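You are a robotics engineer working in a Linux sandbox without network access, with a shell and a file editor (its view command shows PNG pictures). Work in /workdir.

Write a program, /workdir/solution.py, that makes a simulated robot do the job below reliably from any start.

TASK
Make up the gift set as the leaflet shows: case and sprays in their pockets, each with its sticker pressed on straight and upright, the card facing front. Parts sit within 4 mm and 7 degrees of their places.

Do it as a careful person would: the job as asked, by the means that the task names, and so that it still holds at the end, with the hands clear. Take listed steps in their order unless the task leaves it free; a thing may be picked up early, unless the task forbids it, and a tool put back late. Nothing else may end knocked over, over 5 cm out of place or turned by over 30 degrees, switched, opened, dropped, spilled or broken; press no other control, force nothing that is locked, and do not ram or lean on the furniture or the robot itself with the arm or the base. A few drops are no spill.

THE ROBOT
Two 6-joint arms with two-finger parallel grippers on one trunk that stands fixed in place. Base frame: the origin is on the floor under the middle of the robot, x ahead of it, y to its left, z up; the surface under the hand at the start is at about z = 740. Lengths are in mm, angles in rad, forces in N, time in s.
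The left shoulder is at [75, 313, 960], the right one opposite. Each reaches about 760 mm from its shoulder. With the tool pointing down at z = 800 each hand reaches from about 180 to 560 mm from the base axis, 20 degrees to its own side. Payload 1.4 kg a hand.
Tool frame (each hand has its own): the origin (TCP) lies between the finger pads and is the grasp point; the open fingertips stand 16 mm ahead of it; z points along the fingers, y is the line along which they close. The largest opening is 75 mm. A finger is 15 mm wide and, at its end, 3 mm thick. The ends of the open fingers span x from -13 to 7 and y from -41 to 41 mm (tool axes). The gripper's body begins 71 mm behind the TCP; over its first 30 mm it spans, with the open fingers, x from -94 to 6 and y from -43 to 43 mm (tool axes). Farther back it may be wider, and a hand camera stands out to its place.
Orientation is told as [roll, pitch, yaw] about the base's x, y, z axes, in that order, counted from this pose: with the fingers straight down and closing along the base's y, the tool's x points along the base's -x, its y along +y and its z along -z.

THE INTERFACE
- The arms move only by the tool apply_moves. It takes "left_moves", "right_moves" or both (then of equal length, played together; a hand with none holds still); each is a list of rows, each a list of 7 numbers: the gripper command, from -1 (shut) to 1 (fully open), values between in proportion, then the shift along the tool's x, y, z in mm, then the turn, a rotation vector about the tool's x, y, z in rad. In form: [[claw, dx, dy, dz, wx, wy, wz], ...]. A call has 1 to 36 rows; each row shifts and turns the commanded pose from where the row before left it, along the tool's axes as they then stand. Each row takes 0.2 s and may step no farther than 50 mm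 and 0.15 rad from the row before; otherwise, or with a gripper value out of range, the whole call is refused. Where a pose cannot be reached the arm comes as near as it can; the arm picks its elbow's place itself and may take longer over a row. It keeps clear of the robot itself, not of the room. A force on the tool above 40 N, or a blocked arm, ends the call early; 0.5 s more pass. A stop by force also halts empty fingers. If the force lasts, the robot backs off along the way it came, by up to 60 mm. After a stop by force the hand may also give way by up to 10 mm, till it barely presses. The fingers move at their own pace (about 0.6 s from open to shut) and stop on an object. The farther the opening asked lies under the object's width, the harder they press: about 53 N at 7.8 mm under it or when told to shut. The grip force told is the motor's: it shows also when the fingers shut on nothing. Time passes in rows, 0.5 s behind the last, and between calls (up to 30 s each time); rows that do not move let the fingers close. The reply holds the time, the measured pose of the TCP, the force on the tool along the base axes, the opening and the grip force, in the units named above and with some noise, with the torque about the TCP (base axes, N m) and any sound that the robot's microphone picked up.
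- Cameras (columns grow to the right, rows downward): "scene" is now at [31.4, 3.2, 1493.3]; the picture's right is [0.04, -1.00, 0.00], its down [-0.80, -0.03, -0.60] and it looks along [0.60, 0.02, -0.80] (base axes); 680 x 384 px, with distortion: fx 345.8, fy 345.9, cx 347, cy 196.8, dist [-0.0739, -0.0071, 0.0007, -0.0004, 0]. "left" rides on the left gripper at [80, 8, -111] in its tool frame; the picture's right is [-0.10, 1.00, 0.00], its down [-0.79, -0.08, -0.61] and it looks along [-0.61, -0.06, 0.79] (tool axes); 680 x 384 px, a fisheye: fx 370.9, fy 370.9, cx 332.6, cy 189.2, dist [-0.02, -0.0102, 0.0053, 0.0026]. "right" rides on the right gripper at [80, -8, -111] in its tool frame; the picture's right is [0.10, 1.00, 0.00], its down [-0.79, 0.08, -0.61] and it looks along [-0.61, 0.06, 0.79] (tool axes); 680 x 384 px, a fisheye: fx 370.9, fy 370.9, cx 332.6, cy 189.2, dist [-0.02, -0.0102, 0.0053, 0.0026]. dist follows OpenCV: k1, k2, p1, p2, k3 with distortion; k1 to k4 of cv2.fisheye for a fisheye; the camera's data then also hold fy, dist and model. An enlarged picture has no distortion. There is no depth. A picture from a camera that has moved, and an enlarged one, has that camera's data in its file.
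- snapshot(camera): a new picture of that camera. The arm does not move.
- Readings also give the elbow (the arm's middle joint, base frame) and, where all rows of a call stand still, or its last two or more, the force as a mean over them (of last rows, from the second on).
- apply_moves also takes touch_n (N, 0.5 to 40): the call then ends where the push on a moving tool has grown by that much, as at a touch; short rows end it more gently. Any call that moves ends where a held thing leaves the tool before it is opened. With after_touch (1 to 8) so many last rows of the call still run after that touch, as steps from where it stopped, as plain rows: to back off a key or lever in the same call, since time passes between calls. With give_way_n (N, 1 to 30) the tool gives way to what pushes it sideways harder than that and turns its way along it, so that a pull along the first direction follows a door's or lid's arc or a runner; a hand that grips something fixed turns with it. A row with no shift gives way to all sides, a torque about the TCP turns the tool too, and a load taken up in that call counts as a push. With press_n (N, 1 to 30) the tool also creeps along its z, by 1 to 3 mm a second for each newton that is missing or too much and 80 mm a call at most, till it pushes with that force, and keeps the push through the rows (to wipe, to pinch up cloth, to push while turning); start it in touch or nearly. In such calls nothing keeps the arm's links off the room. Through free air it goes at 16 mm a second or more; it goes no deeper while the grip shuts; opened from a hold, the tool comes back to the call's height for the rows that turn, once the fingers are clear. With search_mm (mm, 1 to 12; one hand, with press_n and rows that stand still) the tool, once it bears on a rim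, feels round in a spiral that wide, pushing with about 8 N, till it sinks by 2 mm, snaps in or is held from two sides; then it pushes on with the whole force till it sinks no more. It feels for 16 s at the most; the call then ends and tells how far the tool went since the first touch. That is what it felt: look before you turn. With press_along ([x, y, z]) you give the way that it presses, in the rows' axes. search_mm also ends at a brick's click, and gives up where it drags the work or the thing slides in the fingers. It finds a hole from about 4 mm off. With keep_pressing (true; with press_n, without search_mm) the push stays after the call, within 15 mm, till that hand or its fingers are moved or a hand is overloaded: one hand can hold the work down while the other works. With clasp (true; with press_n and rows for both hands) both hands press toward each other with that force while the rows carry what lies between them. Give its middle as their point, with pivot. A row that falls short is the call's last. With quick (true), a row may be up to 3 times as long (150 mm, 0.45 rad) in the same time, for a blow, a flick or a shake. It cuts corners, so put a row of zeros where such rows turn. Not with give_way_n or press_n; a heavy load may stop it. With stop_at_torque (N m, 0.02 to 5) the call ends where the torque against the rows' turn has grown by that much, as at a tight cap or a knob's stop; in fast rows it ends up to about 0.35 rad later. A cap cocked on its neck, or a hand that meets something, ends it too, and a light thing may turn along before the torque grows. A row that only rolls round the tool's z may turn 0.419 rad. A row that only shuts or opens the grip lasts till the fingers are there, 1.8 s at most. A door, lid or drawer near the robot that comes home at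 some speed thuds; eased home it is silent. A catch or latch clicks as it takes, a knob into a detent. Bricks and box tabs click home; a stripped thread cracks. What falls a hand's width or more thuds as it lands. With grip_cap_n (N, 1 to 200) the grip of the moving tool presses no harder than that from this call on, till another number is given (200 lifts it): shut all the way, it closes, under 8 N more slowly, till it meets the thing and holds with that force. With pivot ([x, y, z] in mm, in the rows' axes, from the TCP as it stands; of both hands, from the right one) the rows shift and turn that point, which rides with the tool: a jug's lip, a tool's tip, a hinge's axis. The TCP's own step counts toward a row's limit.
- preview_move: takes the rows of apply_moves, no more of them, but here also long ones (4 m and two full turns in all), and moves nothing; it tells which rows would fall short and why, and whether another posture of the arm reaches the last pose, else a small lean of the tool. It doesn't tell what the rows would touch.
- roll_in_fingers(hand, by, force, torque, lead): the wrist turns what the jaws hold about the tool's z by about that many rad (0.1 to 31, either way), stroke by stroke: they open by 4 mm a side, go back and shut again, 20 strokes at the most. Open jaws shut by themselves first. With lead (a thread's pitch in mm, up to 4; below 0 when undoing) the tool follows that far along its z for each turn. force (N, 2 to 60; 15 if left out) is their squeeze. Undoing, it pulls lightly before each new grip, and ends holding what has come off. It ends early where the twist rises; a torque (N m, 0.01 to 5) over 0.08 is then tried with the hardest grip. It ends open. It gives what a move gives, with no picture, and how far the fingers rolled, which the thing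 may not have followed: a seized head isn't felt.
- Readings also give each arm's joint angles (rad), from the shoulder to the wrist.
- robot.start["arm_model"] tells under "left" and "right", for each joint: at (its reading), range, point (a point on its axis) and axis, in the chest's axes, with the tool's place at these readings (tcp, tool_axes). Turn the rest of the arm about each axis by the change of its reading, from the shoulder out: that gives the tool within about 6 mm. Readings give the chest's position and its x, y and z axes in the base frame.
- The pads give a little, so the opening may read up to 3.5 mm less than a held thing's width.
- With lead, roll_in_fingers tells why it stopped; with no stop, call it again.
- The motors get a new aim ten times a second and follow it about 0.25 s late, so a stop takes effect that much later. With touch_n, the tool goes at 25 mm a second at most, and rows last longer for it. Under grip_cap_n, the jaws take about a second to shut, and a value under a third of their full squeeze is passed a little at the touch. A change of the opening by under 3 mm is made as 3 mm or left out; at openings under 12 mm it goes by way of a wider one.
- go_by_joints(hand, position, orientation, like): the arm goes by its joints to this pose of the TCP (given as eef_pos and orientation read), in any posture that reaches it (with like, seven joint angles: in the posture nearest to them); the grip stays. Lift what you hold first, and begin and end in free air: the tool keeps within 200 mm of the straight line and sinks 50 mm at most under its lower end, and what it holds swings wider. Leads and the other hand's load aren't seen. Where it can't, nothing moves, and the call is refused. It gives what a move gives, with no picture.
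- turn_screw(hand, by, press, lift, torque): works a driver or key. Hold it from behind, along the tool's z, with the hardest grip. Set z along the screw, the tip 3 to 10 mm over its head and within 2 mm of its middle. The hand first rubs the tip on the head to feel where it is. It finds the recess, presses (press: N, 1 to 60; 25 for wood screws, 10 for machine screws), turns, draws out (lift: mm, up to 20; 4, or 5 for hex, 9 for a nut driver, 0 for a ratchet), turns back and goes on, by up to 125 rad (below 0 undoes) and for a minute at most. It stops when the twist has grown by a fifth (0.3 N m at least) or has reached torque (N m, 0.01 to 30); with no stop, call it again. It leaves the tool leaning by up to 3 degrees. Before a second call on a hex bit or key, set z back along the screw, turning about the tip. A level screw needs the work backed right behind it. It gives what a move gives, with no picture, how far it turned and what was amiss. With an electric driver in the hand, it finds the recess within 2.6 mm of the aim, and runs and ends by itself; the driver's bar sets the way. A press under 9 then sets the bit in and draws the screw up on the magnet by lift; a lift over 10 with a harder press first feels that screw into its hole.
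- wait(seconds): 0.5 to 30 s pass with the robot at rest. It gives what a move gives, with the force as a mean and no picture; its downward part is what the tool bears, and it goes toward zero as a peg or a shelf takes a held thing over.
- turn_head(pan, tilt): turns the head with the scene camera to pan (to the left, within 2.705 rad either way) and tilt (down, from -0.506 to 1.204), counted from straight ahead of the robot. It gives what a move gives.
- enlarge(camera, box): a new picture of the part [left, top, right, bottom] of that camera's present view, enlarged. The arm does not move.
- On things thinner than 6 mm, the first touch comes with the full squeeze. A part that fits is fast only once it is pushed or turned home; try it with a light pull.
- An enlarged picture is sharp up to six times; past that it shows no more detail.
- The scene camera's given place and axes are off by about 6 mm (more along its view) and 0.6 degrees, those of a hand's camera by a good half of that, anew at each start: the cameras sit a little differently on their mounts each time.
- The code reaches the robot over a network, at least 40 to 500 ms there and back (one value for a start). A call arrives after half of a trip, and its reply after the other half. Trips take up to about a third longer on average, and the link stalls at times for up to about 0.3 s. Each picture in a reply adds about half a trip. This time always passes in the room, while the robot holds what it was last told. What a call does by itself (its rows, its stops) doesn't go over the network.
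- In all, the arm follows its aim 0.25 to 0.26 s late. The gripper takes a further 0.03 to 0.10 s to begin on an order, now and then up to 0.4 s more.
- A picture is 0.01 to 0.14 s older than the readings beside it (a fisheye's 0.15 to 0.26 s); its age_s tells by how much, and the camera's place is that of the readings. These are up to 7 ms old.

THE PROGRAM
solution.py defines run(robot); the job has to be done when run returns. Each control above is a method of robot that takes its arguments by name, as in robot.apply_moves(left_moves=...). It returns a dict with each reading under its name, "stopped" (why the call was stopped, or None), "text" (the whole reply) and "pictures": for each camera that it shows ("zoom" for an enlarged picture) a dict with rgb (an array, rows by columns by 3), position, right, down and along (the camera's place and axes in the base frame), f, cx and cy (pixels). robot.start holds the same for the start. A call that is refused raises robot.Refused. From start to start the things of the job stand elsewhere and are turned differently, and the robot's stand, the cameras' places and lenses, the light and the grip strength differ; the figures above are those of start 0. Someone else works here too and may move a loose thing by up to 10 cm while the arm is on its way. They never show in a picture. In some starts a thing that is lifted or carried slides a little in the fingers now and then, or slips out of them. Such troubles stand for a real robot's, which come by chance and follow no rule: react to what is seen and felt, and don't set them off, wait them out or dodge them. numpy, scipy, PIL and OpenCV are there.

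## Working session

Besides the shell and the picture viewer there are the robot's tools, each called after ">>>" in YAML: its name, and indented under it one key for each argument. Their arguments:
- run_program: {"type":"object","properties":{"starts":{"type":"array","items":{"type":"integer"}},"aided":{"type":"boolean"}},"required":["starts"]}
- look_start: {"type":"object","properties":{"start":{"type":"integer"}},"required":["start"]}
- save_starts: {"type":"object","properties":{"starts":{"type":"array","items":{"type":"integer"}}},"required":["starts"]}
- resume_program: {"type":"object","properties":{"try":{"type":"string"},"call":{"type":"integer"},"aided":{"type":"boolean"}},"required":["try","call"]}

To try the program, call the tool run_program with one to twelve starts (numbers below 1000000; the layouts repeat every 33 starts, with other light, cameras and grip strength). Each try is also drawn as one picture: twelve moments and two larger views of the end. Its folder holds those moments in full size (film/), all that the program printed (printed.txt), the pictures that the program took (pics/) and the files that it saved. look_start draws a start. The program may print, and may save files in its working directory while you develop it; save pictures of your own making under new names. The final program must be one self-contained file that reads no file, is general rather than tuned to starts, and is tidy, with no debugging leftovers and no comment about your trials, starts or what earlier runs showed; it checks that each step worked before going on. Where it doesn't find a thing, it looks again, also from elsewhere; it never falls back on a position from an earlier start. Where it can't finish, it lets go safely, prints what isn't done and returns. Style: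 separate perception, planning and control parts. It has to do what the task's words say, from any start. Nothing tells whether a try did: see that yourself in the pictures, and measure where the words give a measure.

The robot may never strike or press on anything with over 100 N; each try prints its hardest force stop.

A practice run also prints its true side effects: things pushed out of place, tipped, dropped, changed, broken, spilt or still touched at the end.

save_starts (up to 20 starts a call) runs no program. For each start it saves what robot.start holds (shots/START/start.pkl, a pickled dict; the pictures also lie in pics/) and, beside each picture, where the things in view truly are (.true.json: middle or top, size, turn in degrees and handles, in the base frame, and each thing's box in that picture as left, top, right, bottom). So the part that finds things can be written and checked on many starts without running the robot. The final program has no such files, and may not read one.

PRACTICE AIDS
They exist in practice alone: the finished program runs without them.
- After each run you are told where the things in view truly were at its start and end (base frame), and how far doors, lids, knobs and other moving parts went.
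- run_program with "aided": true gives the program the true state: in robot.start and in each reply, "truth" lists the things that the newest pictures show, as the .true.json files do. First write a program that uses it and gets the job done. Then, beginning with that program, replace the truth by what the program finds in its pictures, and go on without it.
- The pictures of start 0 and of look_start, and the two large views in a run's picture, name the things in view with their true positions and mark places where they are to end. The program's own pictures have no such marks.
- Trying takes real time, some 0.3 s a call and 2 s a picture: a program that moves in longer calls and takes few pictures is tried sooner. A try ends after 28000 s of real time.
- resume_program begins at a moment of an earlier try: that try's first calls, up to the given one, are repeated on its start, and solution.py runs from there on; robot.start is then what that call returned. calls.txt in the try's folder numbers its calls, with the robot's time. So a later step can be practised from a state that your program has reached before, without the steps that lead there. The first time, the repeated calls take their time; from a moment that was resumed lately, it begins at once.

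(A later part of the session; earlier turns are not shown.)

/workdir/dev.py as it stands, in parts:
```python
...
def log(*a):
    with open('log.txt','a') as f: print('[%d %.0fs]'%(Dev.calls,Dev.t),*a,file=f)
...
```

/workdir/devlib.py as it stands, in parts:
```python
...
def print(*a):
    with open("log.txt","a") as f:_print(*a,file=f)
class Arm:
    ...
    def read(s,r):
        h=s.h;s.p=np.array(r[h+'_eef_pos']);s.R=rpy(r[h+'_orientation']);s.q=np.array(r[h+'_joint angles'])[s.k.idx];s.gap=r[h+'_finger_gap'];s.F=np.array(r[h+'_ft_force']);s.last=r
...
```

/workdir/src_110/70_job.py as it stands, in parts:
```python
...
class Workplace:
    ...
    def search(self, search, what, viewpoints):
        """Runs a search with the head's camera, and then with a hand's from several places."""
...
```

View /workdir/m.png

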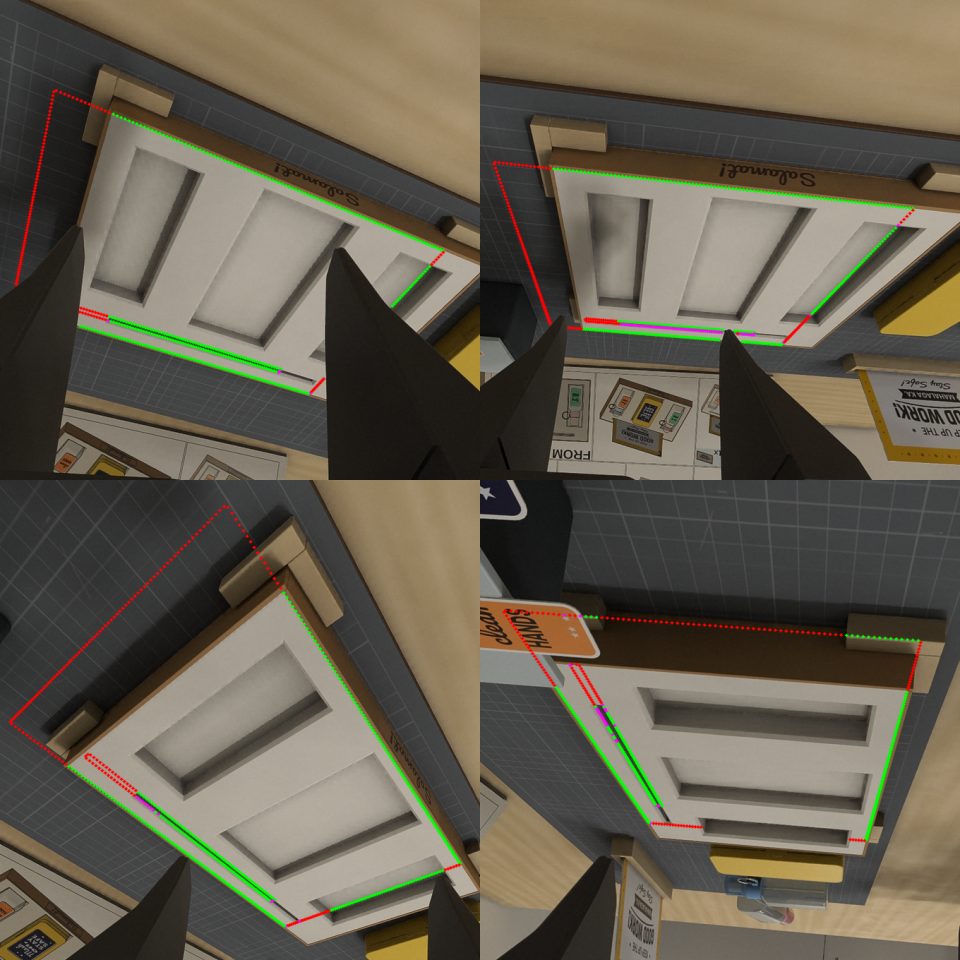

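```bash
cd /workdir && sed -n '/^class Calibration/,$p' src/25_kinematics.py; cat > t55.py <<'E'
import glob,re,numpy as np
first=[];cal=[];rest=[]
for f in sorted(glob.glob('runs/0[7-9][0-9]_*/log.txt')+glob.glob('runs/1*/log.txt')):
    L=open(f).read().split('\n')
    if not any('find_mount' in l for l in L[:3]): continue
    pre=True;prev=None
    for l in L:
        if 'CHECKPOINT' in l or '> ' in l[:16]: pre=False
        m=re.search(r'\[(\d+) .* fit (\d+) fit_landmark v .* sup ([\d.]+) seen ([\d.]+) d \[(.*?)\] \[(.*?)\]deg -> \[(.*?)\]',l)
        if m and float(m[7].split()[2])<800:
            r=(f[5:-8],int(m[2]),float(m[3]),float(m[4]),np.array(m[5].split(),float),np.array(m[6].split(),float));c=int(m[1])
            (rest if not pre else first if prev is None or c-prev>2 else cal).append(r);prev=c
np.set_printoptions(precision=2,suppress=True)
for n,R in(('first',first),('cal',cal),('rest',rest)):
    s=np.array([r[2] for r in R]);d=np.array([r[4] for r in R]);print(n,len(R),'support pct 0,1,5,25,50',np.percentile(s,[0,1,5,25,50]),'sd',d.std(0),'max',np.abs(d).max(0),'<0.8: %.3f'%np.mean(s<.8))
    print('    ',[(r[0],r[1],r[2]) for r in sorted(R,key=lambda r:r[2]) if '21167' not in r[0]][:7])
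import pickle;pickle.dump((first,cal,rest),open('t55.pkl','wb'))
E
python3 t55.py
```

```text
class Calibration:
    """A Kalman filter for how the true arm differs from its readings: by an offset, a play
    and a sag in each joint, a rest that changes as the joint moves, and a shift of the whole."""

    PLAY, REST, SHIFT = slice(6, 12), slice(18, 24), slice(24, 27)
    USUAL_PLAY = np.array([3.6, 1.0, 1.0, 1.3, 2.3, 2.3]) * 1e-3
    USUAL_SAG = np.array([0.0, 0.7, 0.7, 7.0, 7.0, 0.0]) * 1e-3
    OFFSET_SPREAD = np.array([13.0, 13.0, 13.0, 38.0, 38.0, 38.0]) * 1e-3
    PLAY_SPREAD = np.array([0.5, 0.4, 0.4, 0.6, 0.5, 0.8]) * 1e-3
    SAG_SPREAD = np.array([0.1, 0.7, 1.5, 4.0, 8.0, 0.1]) * 1e-3
    REST_SPREAD = np.array([2.5, 2.0, 2.5, 4.0, 4.0, 4.0]) * 1e-3
    SHIFT_SPREAD = np.array([13.0, 7.0, 1.0])

    def __init__(self, chain):
        self.chain = chain
        self.state = np.concatenate([np.zeros(6), self.USUAL_PLAY, self.USUAL_SAG, np.zeros(9)])
        spread = np.concatenate([self.OFFSET_SPREAD, self.PLAY_SPREAD, self.SAG_SPREAD,
                                 self.REST_SPREAD, self.SHIFT_SPREAD])
        self.covariance = np.diag(spread ** 2)
        self.flank = np.zeros(6)

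    def moved(self, change):
        """Takes in a move of the joints, which takes up their play and renews the rest."""
        self.flank = np.clip(self.flank + change / np.maximum(self.state[self.PLAY], 1e-3), -1, 1)
        kept = np.ones(27)
        kept[self.REST] = np.exp(-np.maximum(np.abs(change) - 0.001, 0) / 0.4)
        self.state *= kept
        self.covariance *= np.outer(kept, kept)
        self.covariance[self.REST, self.REST] += np.diag((1 - kept[self.REST] ** 2) * self.REST_SPREAD ** 2)

    def effects(self, joints, flank):
        """The matrix that turns the state into joint errors."""
        return np.hstack([np.eye(6), -np.diag(flank), np.diag(self.chain.loads(joints)), np.eye(6), np.zeros((6, 3))])

    def true_joints(self, joints):
        return joints + self.effects(joints, self.flank) @ self.state

    def pose(self, joints):
        """The tool's true pose at these readings."""
        return shifted(self.chain.pose(self.true_joints(joints)), self.state[self.SHIFT])

    def reach(self, pose):
        """The readings at which the tool has about this pose, or None if it is out of reach."""
        goal = self.chain.solve(shifted(pose, -self.state[self.SHIFT]))
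        return None if goal is None else goal - self.effects(goal, np.zeros(6)) @ self.state

    def joints_for(self, pose, joints):
        """The readings at which the tool truly has the pose, coming from the given ones."""
        now = self.true_joints(joints)
        pose = shifted(pose, -self.state[self.SHIFT])
        goal, miss = self.chain.follow(pose, now)
        if miss > 3:
            goal = self.chain.solve(pose)
        if goal is None:
            raise Trouble("a pose is out of reach")
        flank = np.where(np.abs(goal - now) > 0.0015, np.sign(goal - now), self.flank)
        return goal - self.effects(goal, flank) @ self.state

    def sensitivity(self, joints, point):
        """How the state moves the hand, as a twist about the point."""
        point = point - self.state[self.SHIFT]
        matrix = self.chain.jacobian(self.true_joints(joints), point) @ self.effects(joints, self.flank)
        matrix[:3, self.SHIFT] = np.eye(3)
        return matrix

    def doubt(self, joints, point):
        """The covariance of the hand's pose, as a twist about the point."""
        matrix = self.sensitivity(joints, point)
        return matrix @ self.covariance @ matrix.T + np.diag([0.2] * 3 + [0.002] * 3) ** 2

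    def correct(self, joints, point, twist, covariance):
        """Takes in a fit that began from `doubt` and found the hand off by this twist."""
        doubt = self.doubt(joints, point)
        gain = self.covariance @ self.sensitivity(joints, point).T @ np.linalg.inv(doubt)
        self.state += gain @ twist
        self.covariance -= gain @ (doubt - covariance) @ gain.T
first 430 support pct 0,1,5,25,50 [0.11 0.68 0.86 0.97 0.99] sd [7.78 9.24 5.86] max [33.6 26.9 15.8] <0.8: 0.028
     [('098_start20131', 31, 0.11), ('084_start7328', 14, 0.46), ('106_start20485', 14, 0.65), ('105_start20485', 14, 0.66), ('098_start20131', 33, 0.67), ('098_start20146', 34, 0.7), ('098_start20136', 32, 0.75)]
cal 715 support pct 0,1,5,25,50 [0.29 0.83 0.85 0.87 0.96] sd [1.58 1.52 1.18] max [31.3 22.9 13. ] <0.8: 0.008
     [('084_start7328', 16, 0.29), ('084_start7328', 15, 0.32), ('084_start7328', 17, 0.47), ('080_start7265', 18, 0.82), ('076_start3333', 15, 0.83), ('079_start6930', 15, 0.84), ('106_start20808', 12, 0.84)]
rest 3808 support pct 0,1,5,25,50 [0.15 0.33 0.7  0.82 0.88] sd [1.09 1.19 1.4 ] max [ 9.8  9.8 12.9] <0.8: 0.166
     [('091_start10047', 65, 0.15), ('098_start20131', 40, 0.22), ('098_start20131', 43, 0.22), ('098_start20131', 44, 0.22), ('098_start20131', 47, 0.22), ('098_start20131', 48, 0.22), ('098_start20131', 137, 0.22)]
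```

```bash
cd /workdir; ls; wc -l src/*; cat src/40_cameras.py
```

```text
__pycache__
box_of.py
build.sh
cal.pkl
calposes.py
cardsum.sh
clog.sh
data.py
dev.py
devlib.py
e1.py
e2.py
e3.py
e4.py
e5.py
ed.py
exp.py
exp_card.py
exp_cardonly.py
exp_full.py
exp_resume.py
exp_roll.py
exp_shift.py
exp_slip.py
exp_tour.py
explib.py
final_092.py
final_096.py
final_110.py
fit0.py
fr.py
gen_cal.py
home0.py
kin.py
leans.sh
lg.sh
lint.py
lu.py
m.png
mk.py
mont.py
off.py
oldA_64.py
oldA_78.py
old_64_plan_card.py
old_78_card.py
pics
plot.py
reach.py
reach2.py
refit.py
runs
sends.py
shots
showf.py
showz.py
slog.sh
solution.py
src
src_069
src_076
src_079
src_082
src_084
src_091
src_095
src_096
src_106
src_110
start0
t0.png
t1.png
t1.py
t10.py
t11.png
t11.py
t12.py
t13.py
t14.png
t14.py
t15.png
t15.py
t16.png
t16.py
t17.png
t17.py
t2.png
t2.py
t20.py
t21.py
t22.py
t23.py
t24.py
t25.py
t26.py
t27.py
t28.py
t29.py
t3.png
t3.py
t30.py
t31.py
t32.py
t33.py
t34.py
t35.py
t36.py
t37.py
t38.py
t39.py
t4.py
t40.py
t41.pkl
t41.py
t42.py
t43.py
t44.py
t45.py
t46.py
t47.out
t47.py
t48.py
t49.py
t5.pkl
t5.py
t50.py
t51.py
t52.py
t53.py
t54.py
t55.pkl
t55.py
t6.py
t7.py
t8.py
t9.py
tidy1.py
tw1.py
tw2.py
tw3.py
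viz.py
    20 src/00_head.py
   108 src/10_geometry.py
    54 src/20_models.py
   149 src/25_kinematics.py
   194 src/30_fit.py
   137 src/35_things.py
   126 src/40_cameras.py
   281 src/45_scene.py
   239 src/60_plan.py
    83 src/62_plan_sticker.py
    89 src/64_plan_card.py
   150 src/68_arm.py
   320 src/70_job.py
   195 src/75_sticker.py
   223 src/78_card.py
    33 src/90_run.py
  2401 total
# ---------------------------------------------------------------------------
# Perception: the cameras
# ---------------------------------------------------------------------------

def picture_pose(picture):
    axes = np.column_stack([picture["right"], picture["down"], picture["along"]])
    return make_pose(picture["position"], Rotation.from_matrix(axes).as_matrix())


class Lens:
    """Tells which part of a camera's picture to enlarge."""

    def __init__(self, picture):
        self.size = np.array(np.shape(picture["rgb"])[1::-1])
        self.focal = np.array([picture["f"], picture.get("fy", picture["f"])])
        self.centre = np.array([picture["cx"], picture["cy"]])
        self.bend = picture.get("dist", [0, 0])[:2]
        self.fisheye = picture.get("model") == "fisheye"

    def pixels(self, slopes):
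        """Where rays with these slopes meet the distorted picture."""
        slope = norm(slopes, axis=-1, keepdims=True) + 1e-9
        radius = np.arctan(slope) if self.fisheye else np.minimum(slope, 1.4)
        radius = radius * (1 + self.bend[0] * radius ** 2 + self.bend[1] * radius ** 4)
        return slopes / slope * radius * self.focal + self.centre

    def window(self, camera, points, margin):
        """A box whose enlargement shows the points with a margin (mm) around them."""
        local = transform(inverse(camera), points)
        depth = np.maximum(local[:, 2:], 30.0)
        low = np.clip(((local[:, :2] - margin) / depth).min(0), -1.15, 1.0)
        high = np.clip(((local[:, :2] + margin) / depth).max(0), low + 0.12, 1.15)
        if self.fisheye:
            middle, half = (low + high) / 2, (high - low).max() / 2
            middle[1] = np.clip(middle[1], -0.45, 0.45)
            half = np.array([half, min(half, 0.52 - abs(middle[1]))])
            low, high = middle - half, middle + half
        low, high = self.pixels(np.array([low, high]))
        low = np.clip(low, 0, self.size - 20)
        return [int(value) for value in (*low, *np.clip(high, low + 12, self.size))]


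class Camera:
    """What all cameras share: a colour balance, taken from the white top of the box."""

    WHITE_SPOTS = np.array([[x, y, 0] for x in range(-64, 56, 4) for y in (-107, -47, 47, 107)], float)
    gains = None

    def balance(self, view, box):
        pixels = view.project(transform(box, self.WHITE_SPOTS))
        if self.gains is None and view.shows(pixels).sum() > 20:
            white = np.median(view.colours(pixels[view.shows(pixels)]), 0)
            self.gains = white.mean() / white


class HandCamera(Camera):
    """The camera on a hand. Its pictures are placed by the hand's calibrated pose."""

    def __init__(self, robot, arm):
        self.robot, self.arm = robot, arm
        picture = robot.start["pictures"][arm.side]
        self.lens = Lens(picture)
        self.given_mount = self.mount = inverse(arm.read_pose) @ picture_pose(picture)

    @property
    def pose(self):
        return self.arm.pose @ self.mount

    def look(self, points, margin=15.0):
        """A picture of these points, taken with the arm at rest."""
        for _ in range(3):
            before = self.arm.read_pose[:3, 3]
            box = self.lens.window(self.pose, points, margin)
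            picture = self.robot.enlarge(camera=self.arm.side, box=box)["pictures"]["zoom"]
            self.arm.note_pose(picture_pose(picture) @ inverse(self.given_mount))
            if norm(self.arm.read_pose[:3, 3] - before) < 1.0:
                break
        view = View(picture, self.pose, self.gains)
        for body in gripper_bodies(self.arm.gap):
            view.hide(transform(self.arm.pose, body))
        return view

    def find_mount(self):
        """Finds how the camera sits on the hand, from the outline of the open fingers."""
        fingers = [finger_sections(self.arm.gap, side) for side in (-1, 1)]
        view = self.look(transform(self.arm.pose, np.vstack([finger[0] for finger in fingers])), 35.0)
        view.pose, view.hidden = self.mount, []
        view.hide(cuboid((-90, -90, -35), (12, 90, -35)))
        pieces = [Piece(np.vstack(sections), darker_inside, True)
                  for finger in fingers for sections in (finger[:3], finger[2:4])]
        freedom = [np.concatenate([axis * 4.0, [0, 0, 0]]) for axis in (X, Y, Z)]
        freedom += [turn_about(axis * 0.004, view.eye, np.zeros(3)) for axis in (X, Y, Z)]
        fit = fit_outline([view], pieces, np.eye(4), freedom, 1.0)
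        if fit.support > 0.5:
            self.mount = inverse(fit.pose) @ self.mount
        return fit.support > 0.5

    def fit_landmark(self, view, pieces, pose, floor=-np.inf):
        """Corrects the arm's calibration by a thing whose pose is known. Returns whether it could."""
        arm, origin = self.arm, pose[:3, 3]
        freedom = np.linalg.cholesky(arm.calibration.doubt(arm.joints, origin)).T * 1.3
        fit = fit_outline([view], pieces, pose, freedom, floor=floor)
        if fit.support < 0.6 or fit.seen < 0.2:
            return False
        arm.calibration.correct(arm.joints, origin, -difference(fit.pose, pose), fit.covariance)
        view.pose = self.pose
        return True


class HeadCamera(Camera):
    """The camera on the head."""

    def __init__(self, robot):
        self.robot = robot
        self.lens = Lens(robot.start["pictures"]["scene"])
        self.pose = picture_pose(robot.start["pictures"]["scene"])

    def turn(self, pan, tilt):
        self.robot.turn_head(pan=pan, tilt=tilt)
        self.robot.wait(seconds=0.5)
        self.pose = picture_pose(self.robot.snapshot(camera="scene")["pictures"]["scene"])

    def look(self, points, margin=15.0):
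        """A picture of these points."""
        reply = self.robot.enlarge(camera="scene", box=self.lens.window(self.pose, points, margin))
        return View(reply["pictures"]["zoom"], self.pose, self.gains)
```

```bash
cd /workdir; cat src/25_kinematics.py; cat refit.py; cat t54.py; cat t55.py
```

```text
# ---------------------------------------------------------------------------
# What is known beforehand: the arms' kinematics, and what their readings miss
# ---------------------------------------------------------------------------

class Chain:
    """The kinematics of one arm."""

    USED = [0, 1, 3, 4, 5, 6]
    POSTURES = [[0.0, 0.7, 1.7, 0.7, 1.57, 0.0], [0.4, 1.0, 1.5, 0.0, 1.57, 1.5], [0.4, 1.0, 1.5, 0.0, 1.57, -1.5]]
    LEAST_ELBOW = 0.35

    def __init__(self, model, chest):
        self.home = np.array(model["at"])[self.USED]
        self.low, self.high = np.array(model["range"])[self.USED].T
        self.low[2] = max(self.low[2], self.LEAST_ELBOW)
        self.points = np.array(model["point"])[self.USED] + chest
        self.axes = np.array([unit(axis) for axis in np.array(model["axis"])[self.USED]])
        axes = Rotation.from_matrix(np.array(model["tool_axes"]).T).as_matrix()
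        self.tool = make_pose(np.array(model["tcp"]) + chest, axes)

    def frames(self, joints):
        """The tool's pose, and a point and the direction of each joint's axis."""
        turned, shift = np.eye(3), np.zeros(3)
        points, axes = np.empty((6, 3)), np.empty((6, 3))
        for i, angle in enumerate(joints - self.home):
            points[i], axes[i] = turned @ self.points[i] + shift, turned @ self.axes[i]
            turned = turned @ rotation(self.axes[i] * angle)
            shift = points[i] - turned @ self.points[i]
        return make_pose(shift, turned) @ self.tool, points, axes

    def pose(self, joints):
        return self.frames(joints)[0]

    def jacobian(self, joints, point=None):
        pose, points, axes = self.frames(joints)
        return np.vstack([np.cross(axes, (pose[:3, 3] if point is None else point) - points).T, axes.T])

    def follow(self, pose, joints, rounds=40):
        """The joint angles for a pose, found from nearby ones, and the miss in mm."""
        weights = np.array([1, 1, 1, 200, 200, 200.0])
        for _ in range(rounds):
            now, points, axes = self.frames(joints)
            turn = cv2.Rodrigues(pose[:3, :3] @ now[:3, :3].T)[0].ravel()
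            miss = np.concatenate([pose[:3, 3] - now[:3, 3], turn]) * weights
            if norm(miss) < 0.03:
                break
            jacobian = np.vstack([np.cross(axes, now[:3, 3] - points).T, axes.T]) * weights[:, None]
            step = np.linalg.solve(jacobian.T @ jacobian + 25 * np.eye(6), jacobian.T @ miss)
            joints = np.clip(joints + step * min(1, 0.4 / np.abs(step).max()), self.low, self.high)
        return joints, norm(miss)

    def solve(self, pose):
        """The joint angles for a pose, or None if it is out of reach."""
        for posture in self.POSTURES:
            joints, miss = self.follow(pose, np.array(posture), 25)
            if miss < 0.5:
                return joints
        return None

    def leeway(self, joints):
        """How far the joint that is nearest to a stop is from it."""
        return min((joints - self.low).min(), (self.high - joints).min())

    def loads(self, joints):
        """The torque of the arm's own weight on each joint, less its usual value (N m)."""
        pose, points, axes = self.frames(joints)
        places = np.vstack([points[2:], transform(pose, [-35, 0, -85])])
        masses = np.array([1.3, 0.65, 0.4, 0.4, 0.7])
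        torques = [axes[i] @ np.cross(masses[max(i - 1, 0):] @ (places[max(i - 1, 0):] - points[i]), -Z)
                   for i in range(6)]
        return np.array(torques) * 0.00981 - [0, 9.0, 5.8, 0.8, 0, 0]


class Calibration:
    """A Kalman filter for how the true arm differs from its readings: by an offset, a play
    and a sag in each joint, a rest that changes as the joint moves, and a shift of the whole."""

    PLAY, REST, SHIFT = slice(6, 12), slice(18, 24), slice(24, 27)
    USUAL_PLAY = np.array([3.6, 1.0, 1.0, 1.3, 2.3, 2.3]) * 1e-3
    USUAL_SAG = np.array([0.0, 0.7, 0.7, 7.0, 7.0, 0.0]) * 1e-3
    OFFSET_SPREAD = np.array([13.0, 13.0, 13.0, 38.0, 38.0, 38.0]) * 1e-3
    PLAY_SPREAD = np.array([0.5, 0.4, 0.4, 0.6, 0.5, 0.8]) * 1e-3
    SAG_SPREAD = np.array([0.1, 0.7, 1.5, 4.0, 8.0, 0.1]) * 1e-3
    REST_SPREAD = np.array([2.5, 2.0, 2.5, 4.0, 4.0, 4.0]) * 1e-3
    SHIFT_SPREAD = np.array([13.0, 7.0, 1.0])

    def __init__(self, chain):
        self.chain = chain
        self.state = np.concatenate([np.zeros(6), self.USUAL_PLAY, self.USUAL_SAG, np.zeros(9)])
        spread = np.concatenate([self.OFFSET_SPREAD, self.PLAY_SPREAD, self.SAG_SPREAD,
                                 self.REST_SPREAD, self.SHIFT_SPREAD])
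        self.covariance = np.diag(spread ** 2)
        self.flank = np.zeros(6)

    def moved(self, change):
        """Takes in a move of the joints, which takes up their play and renews the rest."""
        self.flank = np.clip(self.flank + change / np.maximum(self.state[self.PLAY], 1e-3), -1, 1)
        kept = np.ones(27)
        kept[self.REST] = np.exp(-np.maximum(np.abs(change) - 0.001, 0) / 0.4)
        self.state *= kept
        self.covariance *= np.outer(kept, kept)
        self.covariance[self.REST, self.REST] += np.diag((1 - kept[self.REST] ** 2) * self.REST_SPREAD ** 2)

    def effects(self, joints, flank):
        """The matrix that turns the state into joint errors."""
        return np.hstack([np.eye(6), -np.diag(flank), np.diag(self.chain.loads(joints)), np.eye(6), np.zeros((6, 3))])

    def true_joints(self, joints):
        return joints + self.effects(joints, self.flank) @ self.state

    def pose(self, joints):
        """The tool's true pose at these readings."""
        return shifted(self.chain.pose(self.true_joints(joints)), self.state[self.SHIFT])

    def reach(self, pose):
        """The readings at which the tool has about this pose, or None if it is out of reach."""
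        goal = self.chain.solve(shifted(pose, -self.state[self.SHIFT]))
        return None if goal is None else goal - self.effects(goal, np.zeros(6)) @ self.state

    def joints_for(self, pose, joints):
        """The readings at which the tool truly has the pose, coming from the given ones."""
        now = self.true_joints(joints)
        pose = shifted(pose, -self.state[self.SHIFT])
        goal, miss = self.chain.follow(pose, now)
        if miss > 3:
            goal = self.chain.solve(pose)
        if goal is None:
            raise Trouble("a pose is out of reach")
        flank = np.where(np.abs(goal - now) > 0.0015, np.sign(goal - now), self.flank)
        return goal - self.effects(goal, flank) @ self.state

    def sensitivity(self, joints, point):
        """How the state moves the hand, as a twist about the point."""
        point = point - self.state[self.SHIFT]
        matrix = self.chain.jacobian(self.true_joints(joints), point) @ self.effects(joints, self.flank)
        matrix[:3, self.SHIFT] = np.eye(3)
        return matrix

    def doubt(self, joints, point):
        """The covariance of the hand's pose, as a twist about the point."""
        matrix = self.sensitivity(joints, point)
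        return matrix @ self.covariance @ matrix.T + np.diag([0.2] * 3 + [0.002] * 3) ** 2

    def correct(self, joints, point, twist, covariance):
        """Takes in a fit that began from `doubt` and found the hand off by this twist."""
        doubt = self.doubt(joints, point)
        gain = self.covariance @ self.sensitivity(joints, point).T @ np.linalg.inv(doubt)
        self.state += gain @ twist
        self.covariance -= gain @ (doubt - covariance) @ gain.T
# refit.py: re-runs saved fits with the present source
import sys,glob,pickle,re
import numpy as np
for f in sorted(glob.glob('/workdir/src/*.py')): exec(open(f).read())
np.set_printoptions(precision=1,suppress=True,linewidth=200)
def rundir(r): return sorted(glob.glob(f'/workdir/runs/{r}*'))[0]
def lview(run,n,pose=None,hid=None):
    d=pickle.load(open(f'{run}/v{n:03d}.pkl','rb'));d['rgb']=cv2.imread(f'{run}/v{n:03d}.png')[...,::-1]
    v=View(d,d['pose'] if pose is None else pose,d['gains']);v.raw=np.ascontiguousarray(d['rgb'][...,::-1]);v.truth=d['truth'];v.n=n;v.hidden=hid or [];return v
def lfit(run,k):
    d=pickle.load(open(f'{run}/f{k:03d}.pkl','rb'));d['V']=[lview(run,*v) for v in d['views']];return d
def fits(run,pat):
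    return [int(m.group(1)) for m in (re.search(r' fit (\d+) (%s) '%pat,l) for l in open(run+'/log.txt')) if m]
def tp(v,name):
    t=[x for k,x in v.truth.items() if name in k]
    if not t: return None
    t=t[0];return flat_pose(t['centre'],rad(t['yaw']+90))@make_pose([0,7.5*('spray' in t['name']),0])
def tw(e): return '%s %s'%(e[:3].round(1),np.degrees(e[3:]).round(1))
from mont import mont
def hitsim(v,pieces,pose,sp=2.,floor=-np.inf):
    im=v.raw.copy()
    for pc,(P,N) in zip(pieces,outline_samples(v,pieces,pose,sp)):
        s=v.shows(v.project(P))&(P[:,2]>floor)
        if not s.any(): continue
        P,N=P[s],N[s];N=N*v.grain(P);U=v.project(P);o,st=edge_candidates(Stretch(v,pc.test,U,N,None),4,3)
        for u,n,oo,ss in zip(U,N,o,st):
            h=(ss*np.exp(-.5*oo**2)).max()
            cv2.circle(im,tuple(int(x) for x in u*8),14,(0,255,0) if h>.25 else (0,0,255) if ss.max()<.25 else (255,0,255),-1,cv2.LINE_AA,3)
    return im
class _U(pickle.Unpickler):
    def persistent_load(s,i): return None if i=='robot' else (PARTS+STICKERS)[int(i[2:])] if i[0]=='T' else globals()[i[2:]]
    def find_class(s,m,n): return globals()[n] if n in globals() and not m.startswith(('numpy','scipy','builtins','copyreg')) else super().find_class(m,n)
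def cp(r,name): return _U(open(rundir(r)+'/cp_%s.pkl'%name,'rb')).load()[1]
from refit import *
run=rundir('112_start21167');ims=[]
for k in (14,15,17,18):
    d=lfit(run,k);F=Fit(*d['fit']);v=d['V'][0];im=hitsim(v,BOX_PIECES,F.pose);ims.append(cv2.resize(im,(480,480),interpolation=cv2.INTER_AREA))
    print(k,v.gains if hasattr(v,'gains') else pickle.load(open(f'{run}/v{v.n:03d}.pkl','rb'))['gains'])
    for s in (1,2.5,6):
        G=fit_outline([v],BOX_PIECES,d['pose'],freedom_of((4*s,4*s,4*s),(s,s,s)));print('   free',s,round(G.support,2),tw(difference(G.pose,d['pose'])))
mont(ims,'m.png',2,1.0,False)
import glob,re,numpy as np
first=[];cal=[];rest=[]
for f in sorted(glob.glob('runs/0[7-9][0-9]_*/log.txt')+glob.glob('runs/1*/log.txt')):
    L=open(f).read().split('\n')
    if not any('find_mount' in l for l in L[:3]): continue
    pre=True;prev=None
    for l in L:
        if 'CHECKPOINT' in l or '> ' in l[:16]: pre=False
        m=re.search(r'\[(\d+) .* fit (\d+) fit_landmark v .* sup ([\d.]+) seen ([\d.]+) d \[(.*?)\] \[(.*?)\]deg -> \[(.*?)\]',l)
        if m and float(m[7].split()[2])<800:
            r=(f[5:-8],int(m[2]),float(m[3]),float(m[4]),np.array(m[5].split(),float),np.array(m[6].split(),float));c=int(m[1])
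            (rest if not pre else first if prev is None or c-prev>2 else cal).append(r);prev=c
np.set_printoptions(precision=2,suppress=True)
for n,R in(('first',first),('cal',cal),('rest',rest)):
    s=np.array([r[2] for r in R]);d=np.array([r[4] for r in R]);print(n,len(R),'support pct 0,1,5,25,50',np.percentile(s,[0,1,5,25,50]),'sd',d.std(0),'max',np.abs(d).max(0),'<0.8: %.3f'%np.mean(s<.8))
    print('    ',[(r[0],r[1],r[2]) for r in sorted(R,key=lambda r:r[2]) if '21167' not in r[0]][:7])
import pickle;pickle.dump((first,cal,rest),open('t55.pkl','wb'))
```

```bash
cd /workdir; cat src/30_fit.py; sed -n 1,140p src/70_job.py
```

```text
# ---------------------------------------------------------------------------
# Perception: pictures, and fitting a known outline to them
# ---------------------------------------------------------------------------

class View:
    """An enlarged (undistorted) picture with the pose of its camera."""

    def __init__(self, picture, pose, gains=None):
        self.rgb = cv2.GaussianBlur(np.asarray(picture["rgb"], np.float32), (0, 0), 0.7)
        if gains is not None:
            self.rgb *= np.float32(gains)
        self.f = float(picture["f"])
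        self.centre = np.array([picture["cx"], picture["cy"]], float)
        self.pose = pose
        self.hidden = []

    @property
    def eye(self):
        return self.pose[:3, 3]

    def project(self, points):
        local = (np.asarray(points, float) - self.eye) @ self.pose[:3, :3]
        return local[..., :2] / np.maximum(local[..., 2:], 1.0) * self.f + self.centre

    def grain(self, points):
        """The pixels that a step of the search for edges takes: one, or more where things are near."""
        return max(1.0, 0.28 * self.f / norm(points.mean(0) - self.eye))

    def colours(self, pixels):
        pixels = np.asarray(pixels, np.float32)
        grid = pixels if pixels.ndim == 3 else pixels[None]
        found = cv2.remap(self.rgb, grid, None, cv2.INTER_LINEAR, borderMode=cv2.BORDER_REPLICATE)
        return found.reshape(pixels.shape[:-1] + (3,))

    def shows(self, pixels, margin=2):
        """Which pixels lie in the picture and outside all that is known to be in the way."""
        size = np.array(self.rgb.shape[1::-1])
        seen = np.all((pixels >= margin) & (pixels < size - margin), -1)
        for outline in self.hidden:
            seen &= ~within(outline, pixels, 2.0)
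        return seen

    def hide(self, points):
        """Marks the convex body with these corners as being in the way."""
        pixels = self.project(points)
        self.hidden.append(pixels[hull_order(pixels)])


def hull_order(pixels):
    return cv2.convexHull(pixels.astype(np.float32), returnPoints=False).ravel()


def outward_normals(polygon):
    along = np.roll(polygon, -1, 0) - polygon
    return np.column_stack([along[:, 1], -along[:, 0]]) / (norm(along, axis=1)[:, None] + 1e-9)


def within(polygon, pixels, margin):
    """Which pixels lie in a convex polygon that is widened by a margin."""
    normals = outward_normals(polygon)
    return np.all(pixels @ normals.T - np.sum(polygon * normals, 1) < margin, -1)


Piece = namedtuple("Piece", "corners test solid", defaults=(False,))
Piece.__doc__ = """A convex part of a thing, with a test of the colours on both sides of its outline.
A solid piece hides the outlines of the other pieces."""

Stretch = namedtuple("Stretch", "view test pixels normals jacobian")
Stretch.__doc__ = """What a view shows of one piece's outline, with how it moves as the thing does."""

Fit = namedtuple("Fit", "pose support seen covariance")
Fit.__doc__ = """A fitted pose, the share of the seen outline that lies on edges, and the share seen."""


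def outline_samples(view, pieces, pose, spacing):
    """Points on each piece's outline as seen from the view, with their normals in the picture."""
    shapes = []
    for piece in pieces:
        corners = transform(pose, piece.corners)
        pixels = view.project(corners)
        order = hull_order(pixels)
        shapes.append((corners[order], pixels[order]))
    samples = []
    for index, (corners, polygon) in enumerate(shapes):
        sides = np.roll(corners, -1, 0) - corners
        lengths = norm(sides, axis=1) + 1e-9
        ends = np.cumsum(lengths)
        places = np.arange(spacing / 2, ends[-1], spacing)
        side = np.searchsorted(ends, places)
        points = corners[side] + sides[side] * (1 - (ends[side] - places) / lengths[side])[:, None]
        pixels = view.project(points)
        free = np.ones(len(points), bool)
        for other, piece in enumerate(pieces):
            if piece.solid and other != index:
                free &= ~within(shapes[other][1], pixels, 1.0)
        samples.append((points[free], outward_normals(polygon)[side][free]))
    return samples


def edge_candidates(stretch, reach, count):
    """For each pixel of a stretch the best edges along its normal: their offsets and strengths."""
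    view, test, pixels, normals, _ = stretch
    steps = np.arange(-reach - 2, reach + 3, dtype=float)
    lines = pixels[:, None] + steps[None, :, None] * normals[:, None]
    colours = view.colours(lines)
    slope = norm(colours[:, 2:] - colours[:, :-2], axis=2)
    before, here, after = slope[:, :-2], slope[:, 1:-1], slope[:, 2:]
    contrast = here / (colours[:, 2:-2].sum(2) + 60.0)
    strength = contrast ** 2 / (contrast ** 2 + 0.02 ** 2) * test(colours[:, :-4], colours[:, 4:])
    strength *= (here >= before) & (here > after) & view.shows(lines[:, 2:-2])
    offsets = steps[2:-2] + 0.5 * (before - after) / np.minimum(before - 2 * here + after, -1e-6)
    best = np.argsort(-strength, axis=1)[:, :count]
    return np.take_along_axis(offsets, best, 1).clip(-2 * reach, 2 * reach), np.take_along_axis(strength, best, 1)


def pixel_jacobian(view, points, normals, origin):
    """How far each point moves along its normal, in pixels, for a twist about the origin."""
    axes = view.pose[:3, :3]
    local = (points - view.eye) @ axes
    depth = np.maximum(local[:, 2:], 1.0)
    pull = np.column_stack([normals, -np.sum(normals * local[:, :2] / depth, 1)]) * view.f / depth @ axes.T
    return np.hstack([pull, np.cross(points - origin, pull)])


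def match_edges(jacobian, offsets, strengths, state, starts, widths):
    """Slides an outline onto edge candidates from several starts, and keeps the best result.

    `state` is the present deviation from the expected pose in standard deviations;
    the starts and the result are steps from there."""
    steps = starts.copy()
    weight = min(1.0, 60.0 / len(offsets))
    for width in widths:
        misses = offsets[None] - (steps @ jacobian.T)[:, :, None]
        likeness = strengths[None] * np.exp(-0.5 * (misses / width) ** 2)
        shares = likeness / (likeness.sum(2, keepdims=True) + 0.15)
        scale = weight / (0.6 * width) ** 2
        information = np.einsum("hn,ni,nj->hij", shares.sum(2) * scale, jacobian, jacobian, optimize=True)
        information += np.eye(len(state))
        pull = ((shares * offsets[None]).sum(2) * scale) @ jacobian - state
        steps = np.linalg.solve(information, pull[..., None])[..., 0]
    misses = offsets[None] - (steps @ jacobian.T)[:, :, None]
    hits = (strengths[None] * np.exp(-0.5 * (misses / widths[-1]) ** 2)).max(2)
    best = np.argmax(2.0 * weight * hits.sum(1) - 0.5 * ((steps + state) ** 2).sum(1))
    return steps[best], hits[best], information[best]


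def seen_stretches(views, pieces, pose, spacing, floor):
    """The stretches of a thing's outline that the views show, and their share of the whole."""
    stretches, total = [], 0
    for view in views:
        for piece, (points, normals) in zip(pieces, outline_samples(view, pieces, pose, spacing)):
            seen = view.shows(view.project(points)) & (points[:, 2] > floor)
            total += len(points)
            if seen.any():
                points, normals = points[seen], normals[seen]
                grain = view.grain(points)
                jacobian = pixel_jacobian(view, points, normals, pose[:3, 3]) / grain
                stretches.append(Stretch(view, piece.test, view.project(points), normals * grain, jacobian))
    return stretches, sum(len(stretch.pixels) for stretch in stretches) / max(total, 1)


def fit_outline(views, pieces, pose, freedom, spacing=2.0, floor=-np.inf):
    """Fits a thing's pose to pictures. The rows of `freedom` are the twists, one
    standard deviation each, by which it may differ from the expected pose.
    What lies below the height `floor` is taken as hidden."""
    freedom = np.asarray(freedom, float)
    expected, state = pose, np.zeros(len(freedom))
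    random = np.random.default_rng(0)
    for stage, (limit, tries) in enumerate([(150, 48), (14, 12), (5, 1), (4, 1)]):
        stretches, seen = seen_stretches(views, pieces, pose, spacing, floor)
        if sum(len(stretch.pixels) for stretch in stretches) < 12:
            return Fit(expected, 0.0, 0.0, freedom.T @ freedom)
        jacobian = np.vstack([stretch.jacobian for stretch in stretches]) @ freedom.T
        spread = np.percentile(norm(jacobian, axis=1), 80)
        reach = int(np.clip(3 * spread, 4, limit))
        candidates = [edge_candidates(stretch, reach, 6 if reach > 20 else 3) for stretch in stretches]
        offsets, strengths = (np.vstack(part) for part in zip(*candidates))
        starts = random.normal(size=(tries, len(state))) * min(1.2, reach / (2.5 * spread))
        starts[0] = 0
        widths = np.geomspace(max(reach / 5, 1.2), 1.0 if stage else max(1.2, reach / 30), 8)
        step, hits, information = match_edges(jacobian, offsets, strengths, state, starts, widths)
        state = state + step
        pose = displaced(expected, state @ freedom)
    covariance = freedom.T @ np.linalg.solve(information, freedom)
    return Fit(pose, float(np.mean(hits > 0.25)), seen, covariance)


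def freedom_of(shift, turn, axes=np.eye(3)):
    """Standard deviations along three axes (mm) and about them (degrees), as twists."""
    return np.diag([*shift, *rad(turn)]) @ np.kron(np.eye(2), axes.T)


def trusted(fit, least_support=0.55):
    return fit.support >= least_support and fit.seen >= 0.25
# ---------------------------------------------------------------------------
# Control: the two hands at work
# ---------------------------------------------------------------------------

def attempt(action, recovery, tries):
    """Does something, and after a trouble recovers and does it again."""
    for left in reversed(range(tries)):
        try:
            return action()
        except Trouble:
            if not left:
                raise
            recovery()


class Workplace:
    """The arms, the cameras and the scene, with the moves that all steps use."""

    def __init__(self, robot):
        self.left, self.right = Arm(robot, "left"), Arm(robot, "right")
        self.left.partner, self.right.partner = self.right, self.left
        self.cameras = {arm: HandCamera(robot, arm) for arm in (self.left, self.right)}
        self.head = HeadCamera(robot)
        self.scene = Scene(self.head)

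    def prepare(self):
        """Clears the view, finds the things and calibrates both hands on the box."""
        for arm, camera in self.cameras.items():
            arm.go_by_joints(arm.chain.solve(rest_pose(arm)))
            arm.grip(FULL_OPENING)
            if not camera.find_mount():
                arm.swing(shifted(rest_pose(arm), [60, -60 * arm.sign, -30]))
                camera.find_mount()
        self.find_box()
        for part in PARTS:
            self.scene.search_part(part, self.head)
        for sticker in STICKERS:
            self.scene.search_sticker(sticker, self.head)
        self.scene.search_card(self.head)
        for arm in self.cameras:
            self.calibrate(arm)
            self.rest(arm)

    def find_box(self):
        """Looks for the box, with the head turned another way each time it is not seen."""
        for pan, tilt in [(0.0, 0.95), (0.3, 0.85), (-0.3, 0.85), (0.0, 1.1)]:
            self.head.turn(pan, tilt)
            if self.scene.find_box():
                return
        raise Trouble("the gift box was not found")

    def calibrate(self, arm):
        """Lets a hand's camera see the box from several sides."""
        sightings = 0
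        for pose in sighting_poses(self.scene, arm):
            with suppress(Trouble):
                self.travel(arm, pose)
                sightings += self.sight_box(arm)
            if sightings == 3:
                break
        if not sightings:
            raise Trouble(f"the {arm.side} hand's camera does not see the gift box")

    def sight_box(self, arm, *in_the_way):
        """Sets a hand's calibration right by a picture of the box. Returns whether it could."""
        view = self.look(self.cameras[arm], self.scene.box_outline(), 10)
        return self.scene.sight_box(self.cameras[arm], view, *in_the_way)

    def watch_from_side(self, arm, aside=0.0):
        """Places a hand so that its camera sees what the other one does over the box."""
        pose = watching_pose(self.scene, arm, aside)
        if arm.miss(pose, (5, 5, 5)) > 5:
            self.travel(arm, pose)
            arm.grip(FULL_OPENING)
            self.sight_box(arm)
            self.sight_box(arm)

    def look(self, camera, points, margin=15.0):
        """A picture in which the hands and the parts that are in the way are marked."""
        view = camera.look(points, margin)
        self.scene.hide_nearer(view, np.mean(points, 0))
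        for arm in self.cameras:
            if self.cameras[arm] is not camera:
                for body in hand_bodies(arm.gap):
                    view.hide(transform(arm.pose, body))
        return view

    def survey(self):
        """Clears the head's view and sets its camera right by the box."""
        for arm in self.cameras:
            self.rest(arm)
        if not self.scene.align_head():
            self.find_box()

    def travel(self, arm, goal, but=None, load=np.empty((0, 3)), speed=25.0):
        """Swings an arm to a pose on a clear way."""
        obstacles = Obstacles(self.scene, but).with_hand(arm.partner.pose, arm.partner.gap)
        for pose in plan_route(arm, goal, obstacles, load):
            arm.swing(pose, speed)

    def rest(self, arm):
        if norm(arm.pose[:3, 3] - rest_pose(arm)[:3, 3]) > 30:
            self.travel(arm, rest_pose(arm))
            arm.take_hold()

    def back_off(self, arm, distance=45.0, speed=12.0):
        """Draws a hand back along its fingers."""
        arm.move(arm.pose @ make_pose([0, 0, -distance]), speed)

    def draw_back(self):
        """Draws both hands away from the work."""
        for arm in (self.right, self.left):
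            if norm(arm.pose[:3, 3] - rest_pose(arm)[:3, 3]) > 30:
                self.back_off(arm, 30)

    def search(self, search, what, viewpoints):
        """Runs a search with the head's camera, and then with a hand's from several places."""
        for arm in self.cameras:
            self.rest(arm)
        if search(self.head):
            return
        for x, y in viewpoints:
            arm = self.left if y >= 0 else self.right
            middle = transform(self.scene.box, [x, y, 0])
            self.rest(arm.partner)
            self.travel(arm, within_reach(arm, hand_pose([min(middle[0] - 40, 450), middle[1], 930], 0, 15)))
            if search(self.cameras[arm], middle + cuboid((-130, -130, 0), (130, 130, 0))):
                return
        raise Trouble(f"the {what} was not found")


# ---------------------------------------------------------------------------
# Control: the steps of the leaflet
# ---------------------------------------------------------------------------

class PartStep:
    """Puts a part into its pocket: with the left hand, or with the right one where that does not reach."""

    def __init__(self, workplace, part):
        self.workplace, self.part = workplace, part
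```

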